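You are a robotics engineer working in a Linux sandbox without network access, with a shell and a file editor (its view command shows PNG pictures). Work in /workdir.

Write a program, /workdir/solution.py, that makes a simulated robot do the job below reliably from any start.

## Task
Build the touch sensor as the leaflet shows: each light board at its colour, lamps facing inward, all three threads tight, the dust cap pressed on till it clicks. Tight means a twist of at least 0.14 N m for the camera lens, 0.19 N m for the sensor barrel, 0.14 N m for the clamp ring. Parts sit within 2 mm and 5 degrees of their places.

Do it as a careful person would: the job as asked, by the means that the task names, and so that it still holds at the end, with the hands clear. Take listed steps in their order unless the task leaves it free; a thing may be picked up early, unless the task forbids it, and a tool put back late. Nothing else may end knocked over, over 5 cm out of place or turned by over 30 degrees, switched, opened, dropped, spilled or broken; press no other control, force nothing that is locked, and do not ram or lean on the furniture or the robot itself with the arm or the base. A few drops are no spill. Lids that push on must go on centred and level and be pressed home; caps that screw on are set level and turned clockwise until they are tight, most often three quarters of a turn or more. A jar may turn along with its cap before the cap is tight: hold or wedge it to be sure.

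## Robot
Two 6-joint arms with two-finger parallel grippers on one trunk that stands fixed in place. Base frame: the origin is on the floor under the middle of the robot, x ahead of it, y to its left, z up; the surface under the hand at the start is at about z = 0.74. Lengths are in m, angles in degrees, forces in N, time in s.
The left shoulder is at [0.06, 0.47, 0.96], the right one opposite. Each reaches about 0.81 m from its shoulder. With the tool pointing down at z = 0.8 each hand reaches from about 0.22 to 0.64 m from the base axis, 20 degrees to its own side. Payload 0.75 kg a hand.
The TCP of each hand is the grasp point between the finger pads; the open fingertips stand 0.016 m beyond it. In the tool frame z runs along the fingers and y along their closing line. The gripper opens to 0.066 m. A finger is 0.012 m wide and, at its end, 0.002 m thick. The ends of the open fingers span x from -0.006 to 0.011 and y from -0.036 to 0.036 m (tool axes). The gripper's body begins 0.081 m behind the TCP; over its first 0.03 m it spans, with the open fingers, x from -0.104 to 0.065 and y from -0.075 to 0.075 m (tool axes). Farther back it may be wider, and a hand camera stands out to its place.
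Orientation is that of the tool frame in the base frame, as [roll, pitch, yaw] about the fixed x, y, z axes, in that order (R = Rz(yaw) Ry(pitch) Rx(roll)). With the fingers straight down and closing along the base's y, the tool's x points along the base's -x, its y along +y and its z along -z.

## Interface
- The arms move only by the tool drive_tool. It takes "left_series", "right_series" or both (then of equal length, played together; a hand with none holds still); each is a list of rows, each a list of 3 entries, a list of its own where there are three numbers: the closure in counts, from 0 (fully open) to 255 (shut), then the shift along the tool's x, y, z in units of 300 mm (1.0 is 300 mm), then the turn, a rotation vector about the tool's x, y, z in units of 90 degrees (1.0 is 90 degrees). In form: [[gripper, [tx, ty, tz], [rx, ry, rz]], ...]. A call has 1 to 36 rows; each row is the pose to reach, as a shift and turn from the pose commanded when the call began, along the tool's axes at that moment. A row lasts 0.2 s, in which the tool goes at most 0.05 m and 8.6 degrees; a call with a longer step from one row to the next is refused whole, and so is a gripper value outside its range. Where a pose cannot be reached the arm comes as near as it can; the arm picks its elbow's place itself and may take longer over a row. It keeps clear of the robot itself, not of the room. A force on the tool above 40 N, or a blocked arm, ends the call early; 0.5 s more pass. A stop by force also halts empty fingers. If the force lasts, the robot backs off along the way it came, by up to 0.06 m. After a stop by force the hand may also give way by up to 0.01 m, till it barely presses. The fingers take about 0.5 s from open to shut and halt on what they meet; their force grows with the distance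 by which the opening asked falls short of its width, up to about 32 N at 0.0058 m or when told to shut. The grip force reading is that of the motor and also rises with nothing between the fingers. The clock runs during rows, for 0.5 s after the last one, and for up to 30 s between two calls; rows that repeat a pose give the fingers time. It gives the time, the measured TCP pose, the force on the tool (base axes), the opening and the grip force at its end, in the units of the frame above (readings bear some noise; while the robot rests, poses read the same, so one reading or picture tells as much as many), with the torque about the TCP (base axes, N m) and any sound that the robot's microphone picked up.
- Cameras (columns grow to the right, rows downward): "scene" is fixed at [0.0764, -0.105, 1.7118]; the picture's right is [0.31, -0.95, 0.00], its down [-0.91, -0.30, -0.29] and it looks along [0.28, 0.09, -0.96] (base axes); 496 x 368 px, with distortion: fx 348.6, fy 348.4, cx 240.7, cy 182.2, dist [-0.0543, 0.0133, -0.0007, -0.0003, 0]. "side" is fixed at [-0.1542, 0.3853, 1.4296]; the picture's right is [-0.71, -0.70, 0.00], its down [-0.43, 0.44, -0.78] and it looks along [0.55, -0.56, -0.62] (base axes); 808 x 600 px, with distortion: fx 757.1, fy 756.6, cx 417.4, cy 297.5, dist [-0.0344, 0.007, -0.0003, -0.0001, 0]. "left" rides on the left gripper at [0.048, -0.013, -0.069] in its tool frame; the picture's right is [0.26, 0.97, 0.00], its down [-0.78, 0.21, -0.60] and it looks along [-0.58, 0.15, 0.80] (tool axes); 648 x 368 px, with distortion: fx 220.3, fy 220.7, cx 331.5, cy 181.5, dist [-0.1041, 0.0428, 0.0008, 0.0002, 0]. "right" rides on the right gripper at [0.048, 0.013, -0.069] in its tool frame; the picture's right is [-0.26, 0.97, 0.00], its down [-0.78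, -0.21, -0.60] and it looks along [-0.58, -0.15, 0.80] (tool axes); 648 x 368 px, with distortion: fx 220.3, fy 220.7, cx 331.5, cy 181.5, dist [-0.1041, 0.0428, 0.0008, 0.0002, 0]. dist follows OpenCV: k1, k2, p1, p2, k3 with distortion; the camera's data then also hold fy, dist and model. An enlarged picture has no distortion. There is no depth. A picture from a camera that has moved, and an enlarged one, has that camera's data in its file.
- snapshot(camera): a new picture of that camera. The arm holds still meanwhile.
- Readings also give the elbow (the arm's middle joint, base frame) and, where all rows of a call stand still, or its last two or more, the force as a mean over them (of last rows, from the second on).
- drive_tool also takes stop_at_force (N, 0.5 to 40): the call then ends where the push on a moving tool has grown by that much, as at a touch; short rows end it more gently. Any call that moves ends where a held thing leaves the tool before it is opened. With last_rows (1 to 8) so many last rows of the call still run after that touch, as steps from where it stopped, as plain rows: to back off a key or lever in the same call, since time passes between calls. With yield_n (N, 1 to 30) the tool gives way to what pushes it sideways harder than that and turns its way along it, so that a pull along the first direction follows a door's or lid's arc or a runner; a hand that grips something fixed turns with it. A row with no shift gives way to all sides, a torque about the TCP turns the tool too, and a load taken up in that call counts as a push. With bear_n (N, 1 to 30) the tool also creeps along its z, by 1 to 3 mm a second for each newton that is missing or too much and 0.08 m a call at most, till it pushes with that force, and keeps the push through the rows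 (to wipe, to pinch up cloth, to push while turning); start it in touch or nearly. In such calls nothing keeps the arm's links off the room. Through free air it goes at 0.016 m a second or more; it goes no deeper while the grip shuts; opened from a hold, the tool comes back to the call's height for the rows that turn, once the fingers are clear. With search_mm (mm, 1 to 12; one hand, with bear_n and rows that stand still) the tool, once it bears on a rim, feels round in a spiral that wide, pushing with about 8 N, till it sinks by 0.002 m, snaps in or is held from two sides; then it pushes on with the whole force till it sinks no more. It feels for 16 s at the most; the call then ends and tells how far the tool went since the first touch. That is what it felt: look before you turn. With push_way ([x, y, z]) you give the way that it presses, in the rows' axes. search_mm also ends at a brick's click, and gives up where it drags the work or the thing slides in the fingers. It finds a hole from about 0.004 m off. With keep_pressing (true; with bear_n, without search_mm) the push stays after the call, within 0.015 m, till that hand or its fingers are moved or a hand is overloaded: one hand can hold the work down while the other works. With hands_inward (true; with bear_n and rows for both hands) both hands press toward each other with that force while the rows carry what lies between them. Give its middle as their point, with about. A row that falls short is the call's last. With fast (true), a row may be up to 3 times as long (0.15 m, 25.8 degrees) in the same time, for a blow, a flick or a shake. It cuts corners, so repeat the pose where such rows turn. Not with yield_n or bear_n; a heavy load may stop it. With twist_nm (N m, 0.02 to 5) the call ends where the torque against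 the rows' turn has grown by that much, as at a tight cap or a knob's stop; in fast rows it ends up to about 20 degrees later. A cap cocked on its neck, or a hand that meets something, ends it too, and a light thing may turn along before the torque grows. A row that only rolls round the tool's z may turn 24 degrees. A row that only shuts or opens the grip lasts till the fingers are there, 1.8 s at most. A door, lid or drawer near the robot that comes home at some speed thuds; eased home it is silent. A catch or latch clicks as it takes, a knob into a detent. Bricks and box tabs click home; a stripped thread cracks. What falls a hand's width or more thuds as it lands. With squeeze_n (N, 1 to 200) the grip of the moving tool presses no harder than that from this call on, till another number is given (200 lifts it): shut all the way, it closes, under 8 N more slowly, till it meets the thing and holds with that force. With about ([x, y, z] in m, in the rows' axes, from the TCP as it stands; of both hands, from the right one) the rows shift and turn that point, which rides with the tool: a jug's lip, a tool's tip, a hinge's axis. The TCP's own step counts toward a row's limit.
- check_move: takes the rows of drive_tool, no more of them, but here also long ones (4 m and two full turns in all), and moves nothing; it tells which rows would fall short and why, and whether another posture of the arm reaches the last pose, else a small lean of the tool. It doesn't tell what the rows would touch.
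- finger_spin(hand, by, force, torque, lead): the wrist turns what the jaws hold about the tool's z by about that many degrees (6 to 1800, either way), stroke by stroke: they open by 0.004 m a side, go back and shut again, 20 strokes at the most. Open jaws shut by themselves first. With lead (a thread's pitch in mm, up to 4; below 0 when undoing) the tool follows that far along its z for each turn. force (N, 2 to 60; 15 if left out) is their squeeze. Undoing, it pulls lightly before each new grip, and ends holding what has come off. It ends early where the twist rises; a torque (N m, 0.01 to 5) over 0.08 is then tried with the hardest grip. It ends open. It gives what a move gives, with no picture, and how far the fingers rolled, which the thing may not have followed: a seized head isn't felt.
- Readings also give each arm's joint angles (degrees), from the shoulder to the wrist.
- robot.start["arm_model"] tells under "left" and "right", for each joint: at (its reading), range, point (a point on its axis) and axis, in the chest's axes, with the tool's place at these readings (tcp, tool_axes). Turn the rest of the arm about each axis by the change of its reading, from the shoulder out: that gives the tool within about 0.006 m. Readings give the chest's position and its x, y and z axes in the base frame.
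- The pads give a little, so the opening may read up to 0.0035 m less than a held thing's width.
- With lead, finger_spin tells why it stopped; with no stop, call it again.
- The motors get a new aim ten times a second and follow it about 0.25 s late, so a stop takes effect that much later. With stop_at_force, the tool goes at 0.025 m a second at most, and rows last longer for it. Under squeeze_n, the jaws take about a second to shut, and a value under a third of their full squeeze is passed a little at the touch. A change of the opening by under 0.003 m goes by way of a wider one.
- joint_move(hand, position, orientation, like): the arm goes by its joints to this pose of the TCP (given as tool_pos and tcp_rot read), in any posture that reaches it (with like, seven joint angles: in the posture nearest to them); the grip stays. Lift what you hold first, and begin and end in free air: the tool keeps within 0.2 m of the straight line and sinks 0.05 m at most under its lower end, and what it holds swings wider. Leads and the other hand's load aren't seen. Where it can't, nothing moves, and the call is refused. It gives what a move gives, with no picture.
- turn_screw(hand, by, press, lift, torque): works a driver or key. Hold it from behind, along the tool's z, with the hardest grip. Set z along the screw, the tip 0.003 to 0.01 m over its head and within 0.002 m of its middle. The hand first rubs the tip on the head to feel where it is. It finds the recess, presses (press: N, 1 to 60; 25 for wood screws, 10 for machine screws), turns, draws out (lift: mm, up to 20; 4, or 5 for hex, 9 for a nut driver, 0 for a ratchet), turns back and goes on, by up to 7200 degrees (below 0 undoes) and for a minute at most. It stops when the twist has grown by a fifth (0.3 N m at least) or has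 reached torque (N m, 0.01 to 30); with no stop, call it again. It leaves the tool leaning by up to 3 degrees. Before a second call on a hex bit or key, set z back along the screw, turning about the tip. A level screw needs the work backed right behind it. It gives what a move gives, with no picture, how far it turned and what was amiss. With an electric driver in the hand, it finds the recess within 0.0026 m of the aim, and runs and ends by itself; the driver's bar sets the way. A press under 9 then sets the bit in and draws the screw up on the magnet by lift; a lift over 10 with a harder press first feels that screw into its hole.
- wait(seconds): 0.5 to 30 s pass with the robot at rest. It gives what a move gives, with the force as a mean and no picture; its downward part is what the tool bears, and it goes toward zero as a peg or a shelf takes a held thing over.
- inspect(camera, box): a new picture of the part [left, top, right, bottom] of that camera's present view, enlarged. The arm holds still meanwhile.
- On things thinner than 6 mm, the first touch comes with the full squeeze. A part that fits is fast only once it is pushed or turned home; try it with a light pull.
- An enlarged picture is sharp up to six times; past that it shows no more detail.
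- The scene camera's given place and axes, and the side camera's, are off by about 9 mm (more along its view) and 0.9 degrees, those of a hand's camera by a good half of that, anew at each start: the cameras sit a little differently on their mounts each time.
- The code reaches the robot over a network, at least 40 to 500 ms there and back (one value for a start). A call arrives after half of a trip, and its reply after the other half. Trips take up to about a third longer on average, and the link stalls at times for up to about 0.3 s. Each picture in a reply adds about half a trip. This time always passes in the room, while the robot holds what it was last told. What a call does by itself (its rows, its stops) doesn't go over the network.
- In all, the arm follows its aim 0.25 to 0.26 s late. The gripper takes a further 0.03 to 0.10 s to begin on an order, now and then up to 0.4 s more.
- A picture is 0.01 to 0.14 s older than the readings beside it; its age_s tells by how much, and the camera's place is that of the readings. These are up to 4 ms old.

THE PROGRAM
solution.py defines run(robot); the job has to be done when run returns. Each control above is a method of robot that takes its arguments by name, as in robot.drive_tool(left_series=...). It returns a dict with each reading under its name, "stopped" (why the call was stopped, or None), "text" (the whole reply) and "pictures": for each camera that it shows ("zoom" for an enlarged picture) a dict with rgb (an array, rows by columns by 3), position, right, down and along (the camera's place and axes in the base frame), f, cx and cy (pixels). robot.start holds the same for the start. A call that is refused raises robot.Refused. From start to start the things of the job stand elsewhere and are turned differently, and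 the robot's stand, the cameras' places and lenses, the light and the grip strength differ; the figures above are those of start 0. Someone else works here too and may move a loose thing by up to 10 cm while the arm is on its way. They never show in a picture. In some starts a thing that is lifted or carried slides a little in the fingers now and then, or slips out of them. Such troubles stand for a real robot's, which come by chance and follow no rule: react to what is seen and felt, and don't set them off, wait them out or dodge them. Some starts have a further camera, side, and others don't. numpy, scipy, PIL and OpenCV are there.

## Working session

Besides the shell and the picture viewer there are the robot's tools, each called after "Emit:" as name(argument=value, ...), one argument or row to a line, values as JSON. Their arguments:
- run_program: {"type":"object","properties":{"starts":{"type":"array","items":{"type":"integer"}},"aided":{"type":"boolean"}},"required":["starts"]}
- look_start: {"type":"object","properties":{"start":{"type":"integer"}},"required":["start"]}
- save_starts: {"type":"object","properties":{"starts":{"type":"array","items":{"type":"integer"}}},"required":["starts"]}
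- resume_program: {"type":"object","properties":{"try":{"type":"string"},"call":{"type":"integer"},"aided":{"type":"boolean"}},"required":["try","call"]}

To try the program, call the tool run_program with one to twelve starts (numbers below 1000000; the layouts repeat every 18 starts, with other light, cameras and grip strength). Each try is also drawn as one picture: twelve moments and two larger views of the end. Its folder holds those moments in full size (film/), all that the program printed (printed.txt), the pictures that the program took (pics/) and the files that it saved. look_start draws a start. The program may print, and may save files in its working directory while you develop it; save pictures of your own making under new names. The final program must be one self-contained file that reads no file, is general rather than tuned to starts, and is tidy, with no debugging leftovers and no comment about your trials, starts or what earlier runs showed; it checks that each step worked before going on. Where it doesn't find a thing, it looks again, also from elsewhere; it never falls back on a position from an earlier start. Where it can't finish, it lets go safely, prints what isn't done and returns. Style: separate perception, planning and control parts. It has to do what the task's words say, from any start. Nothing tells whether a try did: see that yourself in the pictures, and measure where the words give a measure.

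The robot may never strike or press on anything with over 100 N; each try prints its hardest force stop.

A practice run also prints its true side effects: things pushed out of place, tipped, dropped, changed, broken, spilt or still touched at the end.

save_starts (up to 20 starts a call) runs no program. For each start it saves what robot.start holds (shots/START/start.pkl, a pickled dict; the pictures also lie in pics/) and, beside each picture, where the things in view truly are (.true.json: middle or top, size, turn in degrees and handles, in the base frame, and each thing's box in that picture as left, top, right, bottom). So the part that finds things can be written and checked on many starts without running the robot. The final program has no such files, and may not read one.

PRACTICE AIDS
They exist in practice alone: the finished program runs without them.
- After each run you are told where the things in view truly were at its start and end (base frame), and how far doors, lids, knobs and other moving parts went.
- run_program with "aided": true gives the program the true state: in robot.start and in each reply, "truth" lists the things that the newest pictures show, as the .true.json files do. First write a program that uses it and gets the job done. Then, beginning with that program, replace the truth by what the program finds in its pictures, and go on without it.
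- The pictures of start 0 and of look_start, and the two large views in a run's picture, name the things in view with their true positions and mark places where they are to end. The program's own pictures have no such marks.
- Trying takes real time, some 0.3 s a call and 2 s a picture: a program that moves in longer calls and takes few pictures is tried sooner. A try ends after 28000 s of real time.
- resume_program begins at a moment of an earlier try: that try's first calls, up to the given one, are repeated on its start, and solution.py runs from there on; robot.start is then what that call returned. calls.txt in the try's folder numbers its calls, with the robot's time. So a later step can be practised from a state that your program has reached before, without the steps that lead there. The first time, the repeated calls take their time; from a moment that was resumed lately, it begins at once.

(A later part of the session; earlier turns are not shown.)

```bash
cd /workdir && cat src/m_skills.py
```

```text
# ======================================================================
# Control: skills of one arm
# ======================================================================
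PICK_SQUEEZE = 20
FIRST_TURN = 30 * DEG


class Trouble(Exception):
    """A step did not work; another try may."""


class Arm:
    """One arm with its hand, its camera and what it carries."""

    def __init__(self, robot, side, bench):
        self.hand = Hand(robot, side)
        self.eye = Eye(self.hand, bench)
        self.bench = bench
        self.load = None
        outward = 1 if side == "left" else -1
        self.parking = frame((0.3, 0.6 * outward, 1.02), leaning(20 * DEG * outward, 0))
        self.lookouts = [frame((0.38, y * outward, 1.0), leaning(0, -15 * DEG)) for y in (0.1, 0.25)]

    def reach(self, without=None):
        return Reach(self.hand.model, self.bench.obstacles(without))

    def check_load(self):
        if self.load and self.hand.width < 0.55 * self.load.transfer.hold.width:
            part, self.load = self.load.part, None
            raise Trouble(f"the {part.name} is not in the fingers")

    def travel(self, goal):
        hand = self.hand
        for _ in range(3):
            if hand.usual_play is not None:
                hand.glide([shifted(hand.pose, UP * max(0.02, 0.1 - hand.pose[2, 3]))])
                hand.swing(hand.chain.pose(hand.angles - hand.usual_play.mean(axis=0)))
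            stopped = hand.sweep(self.reach().route(hand.pose, goal, hand.width if self.load else FULL_OPENING, self.load))
            print("  travel#%d" % hand.robot.n, hand.side, dm(difference(hand.pose, goal)), f1(hand.angles / DEG))  #D
            self.check_load()
            if not stopped:
                return
        raise Trouble("the arm is stopped on its way: " + stopped)

    def wake(self):
        """Order the parked arm anew, since a stop of the other arm resets its orders too."""
        self.hand.swing(self.parking)

    def park(self):
        self.travel(self.hand.model.robot_pose @ self.parking @ FINGERTIPS)

    def overview(self, lookout):
        """The table as this hand's camera sees it from a pose in the robot's frame."""
        self.hand.swing(lookout)
        view = enlarged(self.hand.robot, self.hand.side)
        if self.hand.model:
            view.pose = self.bench.to_robot @ self.hand.model.camera(self.hand.angles)
        self.hand.swing(self.parking)
        return Overview([view])

    def calibrate(self):
        """Learn where the hand and its camera truly are, from views of the base and of the fingers."""
        hand = self.hand
        hand.model = ArmModel(hand.chain, hand.robot.start, inverse(self.bench.to_robot))
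        sightings = 0
        for number, view in enumerate(STUDY_VIEWS * 2):
            pose = self.reach().viewpoint(UP * 15 * MM, *view)
            if number == 0:
                self.travel(pose)
            else:
                hand.glide([pose])
            sightings += self.eye.study_base()
            if sightings == len(STUDY_VIEWS):
                break
        for width in (40 * MM, 20 * MM):
            hand.grip(width)
            self.eye.study_fingers()
        print(hand.side, "errors", f1(hand.model.errors / np.r_[[DEG] * 6, [MM] * 3, [DEG] * 3, [MM] * 3, [DEG] * 3]))  #D
        if sightings < 5:
            raise Trouble(f"the {hand.side} hand's camera does not make out the base")

    def locate(self, part):
        """Measure a loose part's pose from where the hand is, first roughly and then closely."""
        pose = self.bench.places[part]
        for doubt in (3 * MM + 0.012 * norm(pose[:2, 3]), 1 * MM):
            pose = self.eye.standing(part, pose, doubt)
            if pose is None:
                self.bench.missed(part)
                raise Trouble(f"the {part.name} is not where it was")
            self.bench.places[part] = pose
        return pose

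    def reach_down(self, goal, rise):
        """Bring the open fingers down to a pose from that far above it."""
        self.hand.glide([shifted(goal, UP * 0.7 * rise), shifted(goal, UP * 4 * MM)], pace=6 * MM)
        self.hand.line_up(shifted(goal, UP * 4 * MM))
        if self.hand.lower(goal) > 2 * MM:
            raise Trouble("the fingers are held up on their way down")

    def pick(self, part, transfer):
        hand, hold = self.hand, transfer.hold
        grip = inverse(self.bench.places[part]) @ transfer.pick
        rise = part.height - grip[2, 3] + 20 * MM
        hand.closure = 0
        self.travel(shifted(transfer.pick, UP * rise))
        place = self.bench.places[part] if on_base(self.bench.places[part]) else self.locate(part)
        hand.grip(hold.opening(FINGER_GAP))
        self.reach_down(place @ grip, rise)
        print("  at grip", dm(difference(inverse(place) @ hand.pose, grip)))  #D
        hand.grip(0, squeeze_n=PICK_SQUEEZE)
        print("  gripped %.1f" % (hand.width / MM), hand.reading[hand.side + "_gripper_force"])  #D
        if abs(hand.width - hold.width) > 1.5 * MM + 0.06 * hold.width:
            if on_base(place):
                self.bench.missed(part)
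            raise Trouble(f"the fingers did not close on the {part.name}")
        held = inverse(hand.pose) @ place
        held[1, 3] -= apply(held, UP * grip[2, 3])[1]
        self.load = Load(part, held, transfer, self.bench.places.pop(part))
        hand.glide([shifted(hand.pose, UP * 22 * MM)], pace=5 * MM)
        self.check_load()

    def holding_at(self, height, aside=np.zeros(3)):
        """The hand's pose that has the load over its seat, with its foot at that height."""
        load = self.load
        pose = load.part.turned_like(load.part.seated_at(height), load.transfer.place @ load.held)
        return pitched(shifted(pose, aside), load.part.lean) @ inverse(load.held)

    @property
    def load_pose(self):
        return self.hand.pose @ self.load.held

    def gauge_load(self):
        """Measure how the load lies in the fingers."""
        self.check_load()
        held = self.eye.in_fingers(self.load)
        if held is not None:
            self.load.held = held
        return held is not None

    def sink_to(self, heights, pace, aside):
        """Lower the load through these heights; tells whether it came near the last one."""
        self.hand.glide([self.holding_at(height, aside) for height in heights], pace=pace)
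        self.check_load()
        print("   sunk#%d to %.1f" % (self.hand.robot.n, heights[-1] / MM), dm(difference(self.hand.pose @ self.load.held, self.holding_at(0) @ self.load.held)))  #D
        return self.load_pose[2, 3] < heights[-1] + 4 * MM

    def enter(self, depth, aside):
        """Feed the load through its mouth and down to that depth; tells whether it got there upright."""
        hand, mouth = self.hand, self.load.part.mouth
        hand.line_up(self.holding_at(mouth + 4 * MM, aside))
        inside = max(mouth - 3.5 * MM, depth)
        print("   lined up#%d" % hand.robot.n, dm(difference(hand.pose, self.holding_at(mouth, aside))))  #D
        if hand.lower(self.holding_at(inside, aside)) > (mouth - inside) / 2:
            return False
        print("   inside#%d" % hand.robot.n, dm(difference(hand.pose, self.holding_at(inside))))  #D
        if self.load_pose[2, 3] > depth + 3 * MM:
            self.sink_to([depth + 1.5 * MM], 1.2 * MM, aside)
        if inside > depth and hand.lower(self.holding_at(depth)) > 2 * MM:
            return False
        self.gauge_load()
        print("   entered#%d" % hand.robot.n, dm(difference(hand.pose, self.holding_at(depth))))  #D
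        return self.load_pose[2, 3] < depth + 3 * MM and tilt_of(self.load_pose) < self.load.part.lean + 4.5 * DEG

    def insert(self):
        """Bring the load to its seat and lower it in, trying again where it meets a rim."""
        hand, part = self.hand, self.load.part
        outward = unit(part.seat[:3, 3] * [1, 1, 0])
        top = max(block.pose[2, 3] + block.top for block in self.bench.blocks() if on_base(block.pose))
        self.travel(self.holding_at(top + 20 * MM, outward * 2 * MM))
        hand.glide([self.holding_at(top + 10 * MM, outward * 2 * MM)], pace=5 * MM)
        self.eye.study_base(self.load)
        for attempt in range(10):
            if not self.gauge_load() and not self.gauge_load():
                raise Trouble(f"the {part.name} is not seen in the fingers")
            if not self.reach().reaches(self.holding_at(part.mouth)):
                raise Trouble(f"the {part.name} has swung too far in the fingers")
            aside = level(2.4 * attempt) * 0.7 * MM * (attempt > 1)
            past_others = (self.load_pose[2, 3] < top or top < part.mouth + 8 * MM
                           or self.sink_to([top + 4 * MM, top - 5 * MM], 3 * MM, aside + outward * 1.5 * MM))
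            if (past_others and self.sink_to([part.mouth + 8 * MM, part.mouth + 4.5 * MM], 3 * MM, aside)
                    and self.enter(part.rest + self.load.transfer.drop, aside)):
                return
            hand.glide([self.holding_at(max(self.load_pose[2, 3], part.mouth) + 10 * MM)], pace=3 * MM)
        raise Trouble(f"the {part.name} does not go into its place")

    def set_lean(self):
        """Give a board that is in its slot the slight outward lean from which it settles upright."""
        part = self.load.part
        for _ in range(3):
            miss = part.lean - rotation_vector((inverse(part.seat) @ self.load_pose)[:3, :3])[1]
            goal = pitched(self.load_pose, miss) @ inverse(self.load.held)
            print("   straighten", dm(difference(inverse(self.load.part.seat) @ self.load_pose, np.eye(4))))  #D
            if abs(miss) < 1.1 * DEG or not self.reach().reaches(goal):
                return
            self.hand.glide([goal], pace=1.2 * MM)
            if not self.gauge_load():
                return

    def withdraw(self, opening):
        """Open the fingers and lift them over whatever they held."""
        hand = self.hand
        if hand.closure == 255:
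            hand.relax()
            hand.grip(opening)
        tops = [block.pose[2, 3] + block.top for block in self.bench.blocks() if block.distance(hand.pose[:3, 3]) < 0.03]
        hand.glide([shifted(hand.pose, UP * max(max(tops, default=0) + 18 * MM - hand.pose[2, 3], 5 * MM))], pace=5 * MM)
        hand.grip(FULL_OPENING)

    def let_go(self):
        load = self.load
        self.bench.places[load.part] = shifted(self.load_pose, -UP * load.transfer.drop * on_base(self.load_pose))
        self.load = None
        self.withdraw(load.transfer.hold.opening())

    def over_origin(self, height):
        return shifted(self.load.origin, UP * height) @ inverse(self.load.held)

    def put_back(self):
        """Free the hand: a load goes back to where it came from, which may be a slot."""
        hand = self.hand
        if self.load is None:
            self.withdraw(min(hand.width + 2 * FINGER_GAP, FULL_OPENING))
            return
        self.travel(self.over_origin(25 * MM))
        for _ in range(6):
            hand.glide([self.over_origin(18 * MM)], pace=3 * MM)
            self.gauge_load()
            hand.glide([self.over_origin(14 * MM)], pace=3 * MM)
            hand.line_up(self.over_origin(13 * MM))
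            if hand.lower(self.over_origin(5 * MM)) < 2 * MM and hand.lower(self.over_origin(0)) < 3 * MM:
                break
        print("   put back", dm(difference(self.load_pose, self.load.origin)))  #D
        self.let_go()

    def look_down(self, target, swing):
        self.travel(self.reach().viewpoint(target, swing, 5, target[2] / MM + 30, 15))

    def finds_seated(self, part, height, most_rise, swings):
        """Tells whether a part stands on its seat at that height; where it seems not to, two views must agree."""
        goal = part.turned_like(part.seated_at(height), self.bench.places[part])
        middle, verdicts = UP * part.height / 2, []
        for swing in swings:
            if swing is not None:
                self.look_down(UP * (height + part.height), swing)
            self.eye.study_base()
            pose = self.eye.seated(part, goal)
            if pose is not None:
                self.bench.places[part] = shifted(pose, UP * max(height - pose[2, 3], 0))
                print("  INSPECT", part.name, dm(difference(inverse(goal) @ pose, np.eye(4))), truth(self, part))  #D
                miss = apply(pose, middle) - apply(goal, middle)
                verdicts.append(norm(miss[:2]) < 2 * MM and abs(miss[2]) < most_rise and tilt_of(pose) < part.most_tilt)
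                if verdicts == [True] or verdicts.count(verdicts[-1]) == 2:
                    break
        if not verdicts:
            self.bench.missed(part)
        return verdicts[-1:] == [True]

    def start_thread(self):
        """Give the load its first clockwise turn, so that its thread takes."""
        pose = self.holding_at(self.load.part.rest - 1 * MM)
        self.hand.glide([yawed(-angle) @ pose for angle in np.linspace(0, FIRST_TURN, 11)[1:]], pace=12 * MM)
        self.check_load()

    def press(self, pose):
        """Bear down with shut fingers at a pose in one steady push, and harder if nothing snaps."""
        hand = self.hand
        self.travel(shifted(pose, UP * 25 * MM))
        hand.grip(0, squeeze_n=PICK_SQUEEZE)
        self.reach_down(shifted(pose, UP * 5 * MM), 20 * MM)
        touch = hand.model.solve(pose, hand.angles)
        for force in (10, 13):
            stopped = hand.push(touch, force, 8)
            print("   push", force, dm(difference(hand.pose, pose)), f1(hand.reading[hand.side + "_wrist_force"]), said(hand))  #D
            if stopped or hand.snaps:
                break
        hand.push(touch, 0, 10)
        hand.glide([shifted(pose, UP * 25 * MM)], pace=5 * MM)
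        hand.grip(FULL_OPENING)


class Screwing:
    """Screws a part down in strokes. The grip is the clutch: it slips at a twist set by its squeeze."""

    FINAL_STROKE, RUN_UP = 45 * DEG, 6 * DEG
    PROOF_STEP, IDLE_STEPS, PROOF_STEPS = 1.5 * DEG, 3, 14

    def __init__(self, arm, part, turning):
        self.arm = arm
        self.hand = arm.hand
        self.part = part
        self.turning = turning
        self.angle = 0.0
        self.turned = FIRST_TURN

    @property
    def height(self):
        return np.interp(self.turned, [0, self.part.thread.turning], [self.part.rest, self.part.seat[2, 3]])

    def pose(self, angle, lift):
        return yawed(-angle, UP * (self.height + lift)) @ self.turning.grip

    def sweep_to(self, angle, lift):
        count = int(abs(angle - self.angle) / (4 * DEG)) + 1
        self.hand.glide([self.pose(a, lift) for a in np.linspace(self.angle, angle, count + 1)[1:]], pace=27 * MM)
        self.angle = angle

    def go_back(self, by):
        """Bring the open fingers beside the part, that far before the end of the sweep."""
        hand, start = self.hand, max(self.turning.sweep - by, 0)
        if start != self.angle:
            self.sweep_to(start, 2.5 * MM)
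        if norm(difference(self.pose(start, 0), hand.pose)[:2]) > 1.5 * MM:
            hand.line_up(self.pose(start, 2.5 * MM))
        if hand.lower(self.pose(start, 0)) > 1.5 * MM:
            raise Trouble(f"the fingers do not get down beside the {self.part.name}")
        print("   regrip", dm(difference(self.hand.pose, self.pose(start, 0))))  #D

    def check_grip(self):
        width = self.part.holds[0].width
        if abs(self.hand.width - width) > 3 * MM + 0.06 * width:
            raise Trouble(f"the fingers have lost the {self.part.name}")

    def grip(self, squeeze):
        self.hand.grip(0, squeeze_n=squeeze)
        self.check_grip()

    def release(self):
        self.check_grip()
        self.hand.relax()
        self.hand.grip(self.part.holds[0].opening())

    def stroke(self, by, squeeze):
        """Go back open, grip, turn on by that much and open again."""
        self.go_back(by)
        self.grip(squeeze)
        self.turned += self.turning.sweep - self.angle
        self.sweep_to(self.turning.sweep, -1 * MM)
        print("   stroke#%d %.0f twist %.2f w %.1f" % (self.hand.robot.n, self.turned / DEG, self.hand.twist, self.hand.width / MM), dm(difference(self.hand.pose, self.pose(self.angle, 0))), said(self.hand))  #D
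        self.release()

    def twists(self, count):
        """Wind the arm on in small steps and give the twist read after each."""
        for _ in range(count):
            self.hand.wind(self.PROOF_STEP)
            self.angle += self.PROOF_STEP
            print("   wound %.2f" % self.hand.twist, dm(difference(self.hand.pose, self.pose(self.angle, 0))))  #D
            yield self.hand.twist

    def is_tight(self):
        """Tells whether the part bears well over its twist; steps with open fingers show the joints' friction."""
        self.go_back(self.RUN_UP + (self.IDLE_STEPS + self.PROOF_STEPS) * self.PROOF_STEP)
        self.sweep_to(self.angle + self.RUN_UP, 0)
        friction = np.mean(list(self.twists(self.IDLE_STEPS)))
        self.grip(self.part.thread.proof_squeeze)
        tight = any(twist - friction > 1.35 * self.part.thread.torque for twist in self.twists(self.PROOF_STEPS))
        print("   PROOF", self.part.name, tight, "friction %.2f" % friction, "twist %.2f" % self.hand.twist)  #D
        self.release()
        return tight

    def run(self):
        thread, hold = self.part.thread, self.part.holds[0]
        rise = self.part.height - self.turning.grip[2, 3] + 18 * MM
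        self.angle = 0.0
        self.arm.travel(self.pose(0, rise))
        self.arm.eye.study_base()
        self.hand.grip(hold.opening())
        self.arm.reach_down(self.pose(0, 0), rise)
        while self.turned < thread.turning:
            self.stroke(thread.turning + self.FINAL_STROKE - self.turned, thread.running_squeeze)
        for _ in range(6):
            self.stroke(self.FINAL_STROKE, thread.final_squeeze)
            if self.is_tight():
                self.arm.withdraw(hold.opening())
                return
        raise Trouble(f"the {self.part.name} does not get tight")
```

```bash
cd /workdir && cat src/head.py src/a_geometry.py src/b_shapes.py src/b_shapes2.py src/e_parts.py
```

```text
import itertools
import re
from dataclasses import dataclass
from functools import partial

import cv2
import numpy as np
from scipy import ndimage
from scipy.spatial import ConvexHull
from scipy.spatial.transform import Rotation
# ======================================================================
# Geometry
# ======================================================================
MM = 0.001
DEG = np.pi / 180
UP = np.array([0.0, 0.0, 1.0])


def rotation(vector):
    """Rotation matrix of a rotation vector."""
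    return cv2.Rodrigues(np.asarray(vector, float))[0]


def rotation_vector(matrix):
    return Rotation.from_matrix(matrix).as_rotvec()


def frame(position=(0, 0, 0), axes=None):
    """A 4 x 4 pose."""
    pose = np.eye(4)
    pose[:3, 3] = position
    if axes is not None:
        pose[:3, :3] = axes
    return pose


def yawed(angle, position=(0, 0, 0)):
    return frame(position, rotation(UP * angle))


def pitched(pose, angle):
    """The pose turned about its own y."""
    return pose @ frame(axes=rotation(np.array([0, angle, 0])))


def inverse(pose):
    axes = pose[:3, :3].T
    return frame(-axes @ pose[:3, 3], axes)


def apply(pose, points):
    return np.asarray(points) @ pose[:3, :3].T + pose[:3, 3]


def shifted(pose, shift):
    """The pose moved along the outer frame's axes."""
    return frame(pose[:3, 3] + shift, pose[:3, :3])


def nudged(pose, step):
    """The pose after a shift and a turn about its origin, both in the outer frame's axes."""
    return frame(pose[:3, 3] + step[:3], rotation(step[3:]) @ pose[:3, :3])


def difference(pose, origin):
    """The step that nudges origin into pose."""
    return np.r_[pose[:3, 3] - origin[:3, 3], rotation_vector(pose[:3, :3] @ origin[:3, :3].T)]


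def norm(vector):
    return float(np.linalg.norm(vector))


def unit(vector):
    return np.asarray(vector, float) / max(norm(vector), 1e-12)


def wrapped(angle, period=2 * np.pi):
    return (angle + period / 2) % period - period / 2


def heading(vector):
    return float(np.arctan2(vector[1], vector[0]))


def level(angle):
    return np.array([np.cos(angle), np.sin(angle), 0.0])


def tilt_of(pose):
    return float(np.arccos(np.clip(pose[2, 2], -1, 1)))


def turn_between(a, b):
    """The shortest rotation vector that takes direction a to direction b."""
    axis = np.cross(a, b)
    return unit(axis) * np.arctan2(norm(axis), np.dot(a, b))


def leaning(azimuth, lean):
    """Tool axes with a level closing line and the fingers leaning out toward the azimuth."""
    out = level(azimuth)
    z = out * np.sin(lean) - UP * np.cos(lean)
    x = -out * np.cos(lean) - UP * np.sin(lean)
    return np.c_[x, np.cross(z, x), z]


def spread(shift, turn, axes=np.eye(3)):
    """Covariance of a pose from its standard deviations along and about the given axes."""
    both = np.kron(np.eye(2), axes)
    return both @ np.diag(np.r_[np.ones(3) * shift, np.ones(3) * turn] ** 2) @ both.T


def between(a, b, share):
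    """The pose that lies that share of the way from a to b."""
    return nudged(a, difference(b, a) * share)


@dataclass
class Estimate:
    """A pose and the covariance of the step that would nudge it to the truth."""
    pose: np.ndarray
    covariance: np.ndarray

    def within(self, outer):
        """The same estimate after a change of frame."""
        both = np.kron(np.eye(2), outer[:3, :3])
        return Estimate(outer @ self.pose, both @ self.covariance @ both.T)

    def loosened(self, shift, turn):
        return Estimate(self.pose, self.covariance + spread(shift, turn))

    @property
    def position(self):
        return self.pose[:3, 3]

    @property
    def doubt(self):
        """The largest standard deviation of the position."""
        return float(np.sqrt(np.linalg.eigvalsh(self.covariance[:3, :3])[-1]))


@dataclass
class Block:
    """An upright box with rounded corners that reaches from the table to its top."""
    pose: np.ndarray
    half: tuple
    radius: float
    top: float

    def distance(self, points):
        flat = np.abs((points[..., :2] - self.pose[:2, 3]) @ self.pose[:2, :2]) - self.half
        beside = np.linalg.norm(np.maximum(flat, 0), axis=-1) + np.minimum(flat.max(axis=-1), 0) - self.radius
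        above = points[..., 2] - self.pose[2, 3] - self.top
        return np.hypot(np.maximum(beside, 0), np.maximum(above, 0)) + np.minimum(np.maximum(beside, above), 0)

    def corners(self, margin):
        """Points around its foot and its top, that far outside it."""
        rim = np.array([level(angle) for angle in (np.arange(16) + 0.5) * np.pi / 8])
        foot = rim * (self.radius + margin) + np.sign(rim) * np.r_[self.half, 0]
        return apply(self.pose, np.r_[foot, foot + UP * self.top])

    def within(self, outer):
        return Block(outer @ self.pose, self.half, self.radius, self.top)
# ======================================================================
# Perception: shapes (all sizes in mm; a shape's origin is the middle of its foot)
# ======================================================================
def line(a, b, count):
    """Edge samples (point, direction) along a segment."""
    a, b = np.array(a, float), np.array(b, float)
    along = (np.arange(count)[:, None] + 1) / (count + 1)
    return np.c_[(a + (b - a) * along) * MM, np.tile(unit(b - a), (count, 1))]


def circle(radius, z, count, centre=(0, 0)):
    a = np.arange(count) * 2 * np.pi / count
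    points = np.c_[centre[0] + radius * np.cos(a), centre[1] + radius * np.sin(a), z + 0 * a]
    return np.c_[points * MM, -np.sin(a), np.cos(a), 0 * a]


def outline(corners, counts):
    ends = zip(corners, corners[1:] + corners[:1])
    return np.vstack([line(a, b, counts[i % len(counts)]) for i, (a, b) in enumerate(ends)])


def rectangle(x, deep, wide, z, counts, yaw=0.0):
    """A level rectangle with its middle x out from the axis, toward the yaw."""
    corners = [(x + i * deep / 2, j * wide / 2, z) for i, j in ((-1, -1), (1, -1), (1, 1), (-1, 1))]
    edges, turn = outline(corners, counts), rotation(UP * yaw).T
    return np.c_[edges[:, :3] @ turn, edges[:, 3:] @ turn]


def wall(radius, low, high, count):
    """Profile samples (radius, z, outward normal) of a cylinder, for its outline."""
    return np.array([(radius * MM, z * MM, 1, 0) for z in np.linspace(low, high, count)])


def rounding(radius, low, inward, rise, count):
    """Profile samples of a quarter ellipse that leads in from a wall's top."""
    a = np.linspace(5, 85, count) * DEG
    normals = np.c_[np.cos(a) / inward, np.sin(a) / rise]
    normals /= np.linalg.norm(normals, axis=1, keepdims=True)
    return np.c_[(radius - inward * (1 - np.cos(a))) * MM, (low + rise * np.sin(a)) * MM, normals]


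def uprights(deep, wide, low, high, count):
    corners = itertools.product((-deep / 2, deep / 2), (-wide / 2, wide / 2))
    return np.vstack([line((x, y, low), (x, y, high), count) for x, y in corners])


def prism(radius, low, high, centre=(0, 0), sides=24):
    """A convex solid as rows (normal, distance) of its faces."""
    a = np.arange(sides) * 2 * np.pi / sides
    normals = np.r_[np.c_[np.cos(a), np.sin(a), 0 * a], [UP, -UP]]
    reach = radius * np.cos(np.pi / sides) + normals[:sides, :2] @ np.array(centre)
    return np.c_[normals, np.r_[reach, high, -low] * MM]


def block(low, high):
    return np.c_[np.r_[np.eye(3), -np.eye(3)], np.r_[high, -np.array(low)] * MM]


def hull(points):
    faces = ConvexHull(points).equations * [1, 1, 1, -1]
    return np.unique(faces.round(7), axis=0)


def tube(inner, outer, low, high, sides=12):
    """Convex solids that together fill a ring."""
    a = np.arange(sides + 1) * 2 * np.pi / sides
    radii = inner / np.cos(np.pi / sides), outer
    return [hull([(level(b) * r + UP * z) * MM for r in radii for b in a[i:i + 2] for z in (low, high)])
            for i in range(sides)]


def placed(solids, pose):
    """The solids, given in the pose's frame, in the outer frame."""
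    moved = []
    for faces in solids:
        normals = faces[:, :3] @ pose[:3, :3].T
        moved.append(np.c_[normals, faces[:, 3] + normals @ pose[:3, 3]])
    return moved


def hidden(points, solids, margin=-0.2 * MM):
    """Which points (camera frame) lie behind or in one of the solids, grown by the margin."""
    covered = np.zeros(len(points), bool)
    for faces in solids:
        rate = points @ faces[:, :3].T
        room = faces[:, 3] + margin
        with np.errstate(divide="ignore", invalid="ignore"):
            crossing = room / rate
        enters = np.where(rate < 0, crossing, 0).max(axis=1)
        leaves = np.where(rate > 0, crossing, 1).min(axis=1)
        covered |= np.maximum(enters, 0) < np.minimum(leaves, 1)
    return covered


class Shape:
    """What a rigid thing shows: edges, solids and the outlines of round walls."""

    def __init__(self, edges, solids, profile=()):
        self.edges = np.vstack(edges)
        self.solids = solids
        self.profile = np.vstack(profile) if len(profile) else np.zeros((0, 4))

    def seen_edges(self, pose, blockers=()):
        """Edge samples that the camera can see, in the shape's frame; pose is in the camera's."""
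        eye = inverse(pose)[:3, 3]
        r, z, out, up = self.profile.T
        cosine = (out * r + up * (z - eye[2])) / np.maximum(out * norm(eye[:2]), 1e-9)
        samples = [self.edges]
        for side in (-1, 1):
            a = heading(eye) + side * np.arccos(np.clip(cosine, -1, 1))
            points = np.c_[r * np.cos(a), r * np.sin(a), z]
            normals = np.c_[out * np.cos(a), out * np.sin(a), up]
            along = np.cross(normals, points - eye)
            along /= np.linalg.norm(along, axis=1, keepdims=True) + 1e-12
            samples.append(np.c_[points, along][np.abs(cosine) < 1])
        samples = np.vstack(samples)
        points = apply(pose, samples[:, :3])
        covered = hidden(points, placed(self.solids, pose)) | hidden(points, blockers, 0.4 * MM)
        return samples[~covered & (points[:, 2] > 0.015)]


SLOT_RADIUS = 17.5
SLOT_YAWS = {"blue": -120 * DEG, "red": 0.0, "green": 120 * DEG}
BOSS_TOP = 25.7


def base_shape():
    edges = [rectangle(0, 95.5, 102.8, 7.5, (16, 16)), rectangle(-41, 9, 62, 8, (3, 12)),
             circle(28.1, 15.9, 30), circle(24.35, BOSS_TOP, 48), rectangle(0, 19.2, 19.2, BOSS_TOP, (7, 7))]
    solids = [prism(24.35, 0, BOSS_TOP), prism(28.1, 0, 15.9)]
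    for yaw in SLOT_YAWS.values():
        edges += [rectangle(34.55, 9.15, 16.2, 8, (6, 9), yaw),
                  rectangle(SLOT_RADIUS, 3.9, 17.1, BOSS_TOP, (2, 7), yaw),
                  rectangle(21.3, 3.75, 12.2, BOSS_TOP + 0.15, (2, 5), yaw)]
    for screw in itertools.product((-40, 40), (-44, 44)):
        edges.append(circle(3.87, 10.9, 10, screw))
        solids.append(prism(3.87, 0, 10.9, screw, 8))
    return Shape(edges, solids)


def rack_shape():
    edges = [rectangle(0, 39.7, 135.2, z, (8, 24)) for z in (0, 15.65)]
    edges += [circle(2.7, 16.7, 8, (11.9, y)) for y in (-24, 24)]
    return Shape(edges, [block((-19.8, -67.5, 0), (19.8, 67.5, 15.6))])


def module_shape():
    edges = [rectangle(0, 17.8, 17.8, 17.84, (8, 8)), uprights(17.7, 17.7, 6.5, 17, 6),
             circle(3.7, 22.1, 12), rectangle(0, 3.72, 3.72, 22.3, (3, 3))]
    edges += [rectangle(0, 17.88, 17.88, z, (6, 6)) for z in (1.46, 4.02, 5.71)]
    return Shape(edges, [block((-8.75, -8.75, 0), (8.75, 8.75, 17.7)), prism(4.5, 0, 20.8), prism(3.6, 0, 21.9)])


def board_shape():
    edges = [rectangle(0, 3.06, 15.93, z, (3, 10)) for z in (0, 29)] + [uprights(3.06, 15.93, 0, 29, 14)]
    solids = [block((-1.45, -7.9, 0), (1.45, 7.9, 28.9))]
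    for y in (-4.95, 0, 4.95):
        a, b = y - 1.68, y + 1.68
        edges += [outline([(-2.69, a, 21.07), (-2.69, b, 21.07), (-2.69, b, 24.95), (-2.69, a, 24.95)], (2,)),
                  line((-1.53, a, 24.95), (-1.53, b, 24.95), 2)]
        solids.append(block((-2.6, a + 0.1, 21.17), (0, b - 0.1, 24.85)))
    return Shape(edges, solids)


BASE, RACK, MODULE, BOARD = base_shape(), rack_shape(), module_shape(), board_shape()
BOARD_SKIN = np.array([(x, y, z) for y in (-6, -3, 0, 3, 6)
                       for x, z in [(0, 29), *itertools.product((-1.53, 1.53), (9, 12, 15, 18, 27))]]) * MM
LENS = Shape([circle(7.46, 11.77, 36), circle(5.03, 12.03, 24), circle(8.0, 0, 24)],
             [prism(7.7, 0.3, 9), prism(7.3, 0.3, 11.6)], [wall(8.26, 2, 8, 7)])
DIFFUSER = Shape([circle(12.68, 12.04, 40), circle(8.72, 11.22, 30), circle(9.53, 12.04, 20),
                  circle(12.99, 0.48, 30), circle(8.73, 0.8, 20)],
                 tube(9.6, 12.6, 0.2, 11.8) + tube(8.8, 10, 1, 11), [wall(12.99, 1.5, 10.5, 6)])
BARREL = Shape([circle(25.61, 42, 48), circle(24.16, 42, 36), circle(23.36, 41.16, 40), circle(20.51, 35.53, 36),
                circle(28.11, 36.05, 36), circle(28.42, 0.5, 40)],
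               tube(25, 28.2, 0.5, 35.5) + tube(23.6, 25.5, 30, 41) + tube(20.6, 25, 33, 35.4), [wall(28.42, 3, 30, 12)])
WINDOW = Shape([circle(22.96, 11.18, 48), circle(22.15, 11.98, 32), circle(22.96, 0.75, 32), circle(22.2, 0, 32)],
               [], [wall(22.96, 2, 10, 4)])
DOME = Shape([circle(22.51, 2.97, 48), circle(22.6, 0.3, 36), circle(18.03, 2.97, 24)],
             [prism(22.2, 0.3, 2.9), prism(17.7, 0, 9.7), prism(14.9, 0, 15)],
             [wall(18.03, 4, 9.7, 3), rounding(18.03, 9.67, 11.81, 8.47, 22)])
CLAMP = Shape([circle(28.92, 17.97, 56), circle(18.57, 16.69, 36), circle(19.79, 17.97, 30), circle(29.1, 0.1, 40)],
              tube(26.5, 28.7, 0.3, 17.8) + tube(18.8, 27, 8, 16.6), [wall(29.58, 2, 14, 7)])
CAP = Shape([circle(21.63, 17.17, 56), circle(21.7, 0.3, 40)], [prism(21.3, 0.3, 17.1)], [wall(21.76, 2, 14, 7)])


def finger_corners(width, side, back):
    """The corners of a finger's cross-section, that far behind its tip, in the hand's frame."""
    inner = width / MM / 2 - 0.07 + 0.101 * back
    outer = inner + 1.79 + 0.344 * back
    wide, narrow = 4.95 + 0.365 * back, 4.95 + 0.192 * back
    return [(x, side * y, -back) for x, y in ((-wide, inner), (wide, inner), (narrow, outer), (-narrow, outer))]


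def finger_shape(width):
    edges, solids = [], []
    for side in (1, -1):
        tip, root = finger_corners(width, side, 0), finger_corners(width, side, 40)
        edges += [line(tip[0], tip[1], 6), line(tip[1], tip[2], 2), line(tip[0], root[0], 25), line(tip[2], root[2], 25)]
        solids.append(hull(np.array(tip + finger_corners(width, side, 55)) * MM))
    return Shape(edges, solids)
# ======================================================================
# The parts, their places and the ways to hold them
# ======================================================================
LEANS = np.arange(-45, 56, 5) * DEG
FULL_OPENING = 66 * MM
FINGER_GAP = 5 * MM


def shortfall(value, least, enough):
    """A cost that is nil where the value is enough and 1 at the least that will do."""
    return np.maximum((enough - value) / (enough - least), 0) ** 2


def finger_pose(azimuth, lean, low, ahead):
    """The hand's pose with its lowest corner at that height and its tips that far ahead (mm)."""
    return frame((level(azimuth) * ahead + UP * (low + 5 * abs(np.sin(lean)))) * MM, leaning(azimuth, lean))


def lean_cost(lean):
    return (lean / (45 * DEG)) ** 2 + 0.5 * (lean < 0)


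@dataclass
class Hold:
    """Ways to hold a part across one width, and the gap by which each finger opens to let go.

    Each way is the hand's pose in the part's frame, how far the part is left to sink, and a cost.
    """
    width: float
    gap: float
    ways: list

    def opening(self, gap=None):
        return min(self.width + 2 * (gap or self.gap), FULL_OPENING)


def plain_hold(width, deep, shallow, drop=0.0):
    """Ways to hold a part low down or, where its neighbours are in the way, higher up."""
    ways = [(finger_pose(0, lean, low, 3.5 * np.clip(lean / (25 * DEG), -1, 1)), sink * MM, cost + lean_cost(lean))
            for low, sink, cost in ((deep, drop, 0), (shallow, 0, 2)) for lean in LEANS]
    return Hold(width * MM, FINGER_GAP, ways)


def board_hold(azimuths, width, side, lows, gap):
    """Ways to hold a board by two sides of that breadth, high enough to pass the diffuser ring."""
    along, up = np.meshgrid(np.arange(0.25, side, 0.5) - side / 2, np.arange(15.25, 29, 0.5))
    ways = []
    for azimuth, lean, low, ahead in itertools.product(np.array(azimuths) * DEG, LEANS, lows, (-2, 0, 2, 3.5, 5)):
        pose = finger_pose(azimuth, lean, low, ahead)
        x, _, z = apply(inverse(pose), (along[..., None] * level(azimuth) + up[..., None] * UP) * MM).T / MM
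        covered = 0.25 * np.sum((z < 0) & (np.abs(x) < 4.95 - 0.2 * z))
        cost = lean_cost(lean) + shortfall(covered, 2.2 * side ** 0.7 + 2, 5 * side ** 0.7 + 7) * 2
        ways += [(pose, drop * MM, cost + (drop / 4) ** 2) for drop in (0, 2, 3, 4) if cost < 6]
    return Hold(width * MM, gap * MM, ways)


@dataclass
class Thread:
    """A thread: the twist that makes it tight, and the squeezes to run it down, tighten it and try it."""
    torque: float
    running_squeeze: float
    final_squeeze: float
    proof_squeeze: float
    turning: float = 3 * 360 * DEG


@dataclass(eq=False)
class Part:
    """A part: its shape, the room it takes (mm), its holds and its seat.

    Its foot enters at the height of the mouth and comes to rest, until it is screwed or pressed
    home, at the height of the rest. It looks the same from so many sides, or from all with none.
    It is let go with a lean toward its x, and counts as upright up to the most tilt.
    """
    name: str
    shape: Shape
    bulk: list
    holds: list
    seat: np.ndarray
    rest: float
    mouth: float
    sides: int = 0
    thread: Thread = None
    colour: str = None
    lean: float = 0.0
    most_tilt: float = 4 * DEG

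    def blocks(self, pose):
        return [Block(pose, np.array(half) * MM, radius * MM, top * MM) for *half, radius, top in self.bulk]

    @property
    def height(self):
        return max(top for *_, top in self.bulk) * MM

    @property
    def radius(self):
        return max(np.hypot(x, y) + radius for x, y, radius, _ in self.bulk) * MM

    def seated_at(self, height):
        return shifted(self.seat, UP * (height - self.seat[2, 3]))

    def turns(self, pose):
        """The poses in which the part looks the same as in this one."""
        count = self.sides or 36
        return np.array([pose @ yawed(2 * np.pi * i / count) for i in range(count)])

    def turned_like(self, pose, other):
        """Of the poses in which the part looks the same, the one that is nearest to the other."""
        spin = heading(pose[:3, :3].T @ other[:3, 0])
        return pose @ yawed(spin - wrapped(spin, 2 * np.pi / self.sides) if self.sides else spin)


def round_part(name, shape, bulk, hold, heights, thread=None):
    seat, rest, mouth = np.array(heights) * MM
    return Part(name, shape, [(0, 0, *step) for step in bulk], [hold], frame(UP * seat), rest, mouth, thread=thread)


BOARD_HOLDS = [board_hold((0, 180), 16, 3, (20, 22, 23.5, 25), 3), board_hold((90, -90), 3.1, 16, (25.2,), 2)]
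BOARDS = {colour: Part(colour + " light board", BOARD, [(1.6, 8, 0, 29)], BOARD_HOLDS,
                       yawed(yaw) @ frame(np.array([SLOT_RADIUS, 0, 18.3]) * MM), 18.3 * MM, BOSS_TOP * MM,
                       sides=1, colour=colour, lean=1.6 * DEG, most_tilt=2 * DEG)
          for colour, yaw in SLOT_YAWS.items()}
SENSOR_BARREL = round_part("sensor barrel", BARREL, [(28.5, 36), (26, 42)], plain_hold(57, 18, 26),
                           (16.2, 19, BOSS_TOP), Thread(0.19, 8, 10, 24))
DUST_CAP = round_part("dust cap", CAP, [(22, 17.4)], plain_hold(44, 7, 11), (70.4, 71.6, 80))
PARTS = [
    Part("camera module", MODULE, [(8.9, 8.9, 0, 17.7), (0, 0, 4.7, 22.1)], [plain_hold(17.8, 11, 13)],
         frame(UP * 18 * MM), 18 * MM, BOSS_TOP * MM, sides=4),
    round_part("camera lens", LENS, [(8.2, 12)], plain_hold(16.2, 3.2, 6), (36.2, 38.2, 40.1),
               Thread(0.14, 14, 200, 200)),
    round_part("diffuser ring", DIFFUSER, [(13, 12)], plain_hold(26, 4, 8), (35.9, 35.9, 48.2)),
    *BOARDS.values(),
    SENSOR_BARREL,
    round_part("clear window", WINDOW, [(23, 12)], plain_hold(46, 6, 8.5, 2.5), (51.7, 51.7, 58.2)),
    round_part("gel dome", DOME, [(22.4, 3.1), (17.9, 14), (13, 18.6)], plain_hold(35.8, 4.8, 7), (63.8, 63.8, 67)),
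    round_part("clamp ring", CLAMP, [(29.6, 18)], plain_hold(59, 6, 11), (52.4, 55, 58.2), Thread(0.14, 8, 10, 24)),
    DUST_CAP,
]
BASE_BLOCKS = [Block(frame(np.array([x, y, 0]) * MM), np.array(half) * MM, radius * MM, top * MM)
               for x, y, *half, radius, top in [(0, 0, 48, 51.5, 0, 8), (0, 0, 0, 0, 28.1, 16), (0, 0, 0, 0, 25, BOSS_TOP),
                                                *((x, y, 0, 0, 4, 11) for x in (-40, 40) for y in (-44, 44))]]


@dataclass
class Load:
    """A part in a hand: its pose in the hand's frame, the plan for it and where it came from."""
    part: Part
    held: np.ndarray
    transfer: "Transfer"
    origin: np.ndarray
```

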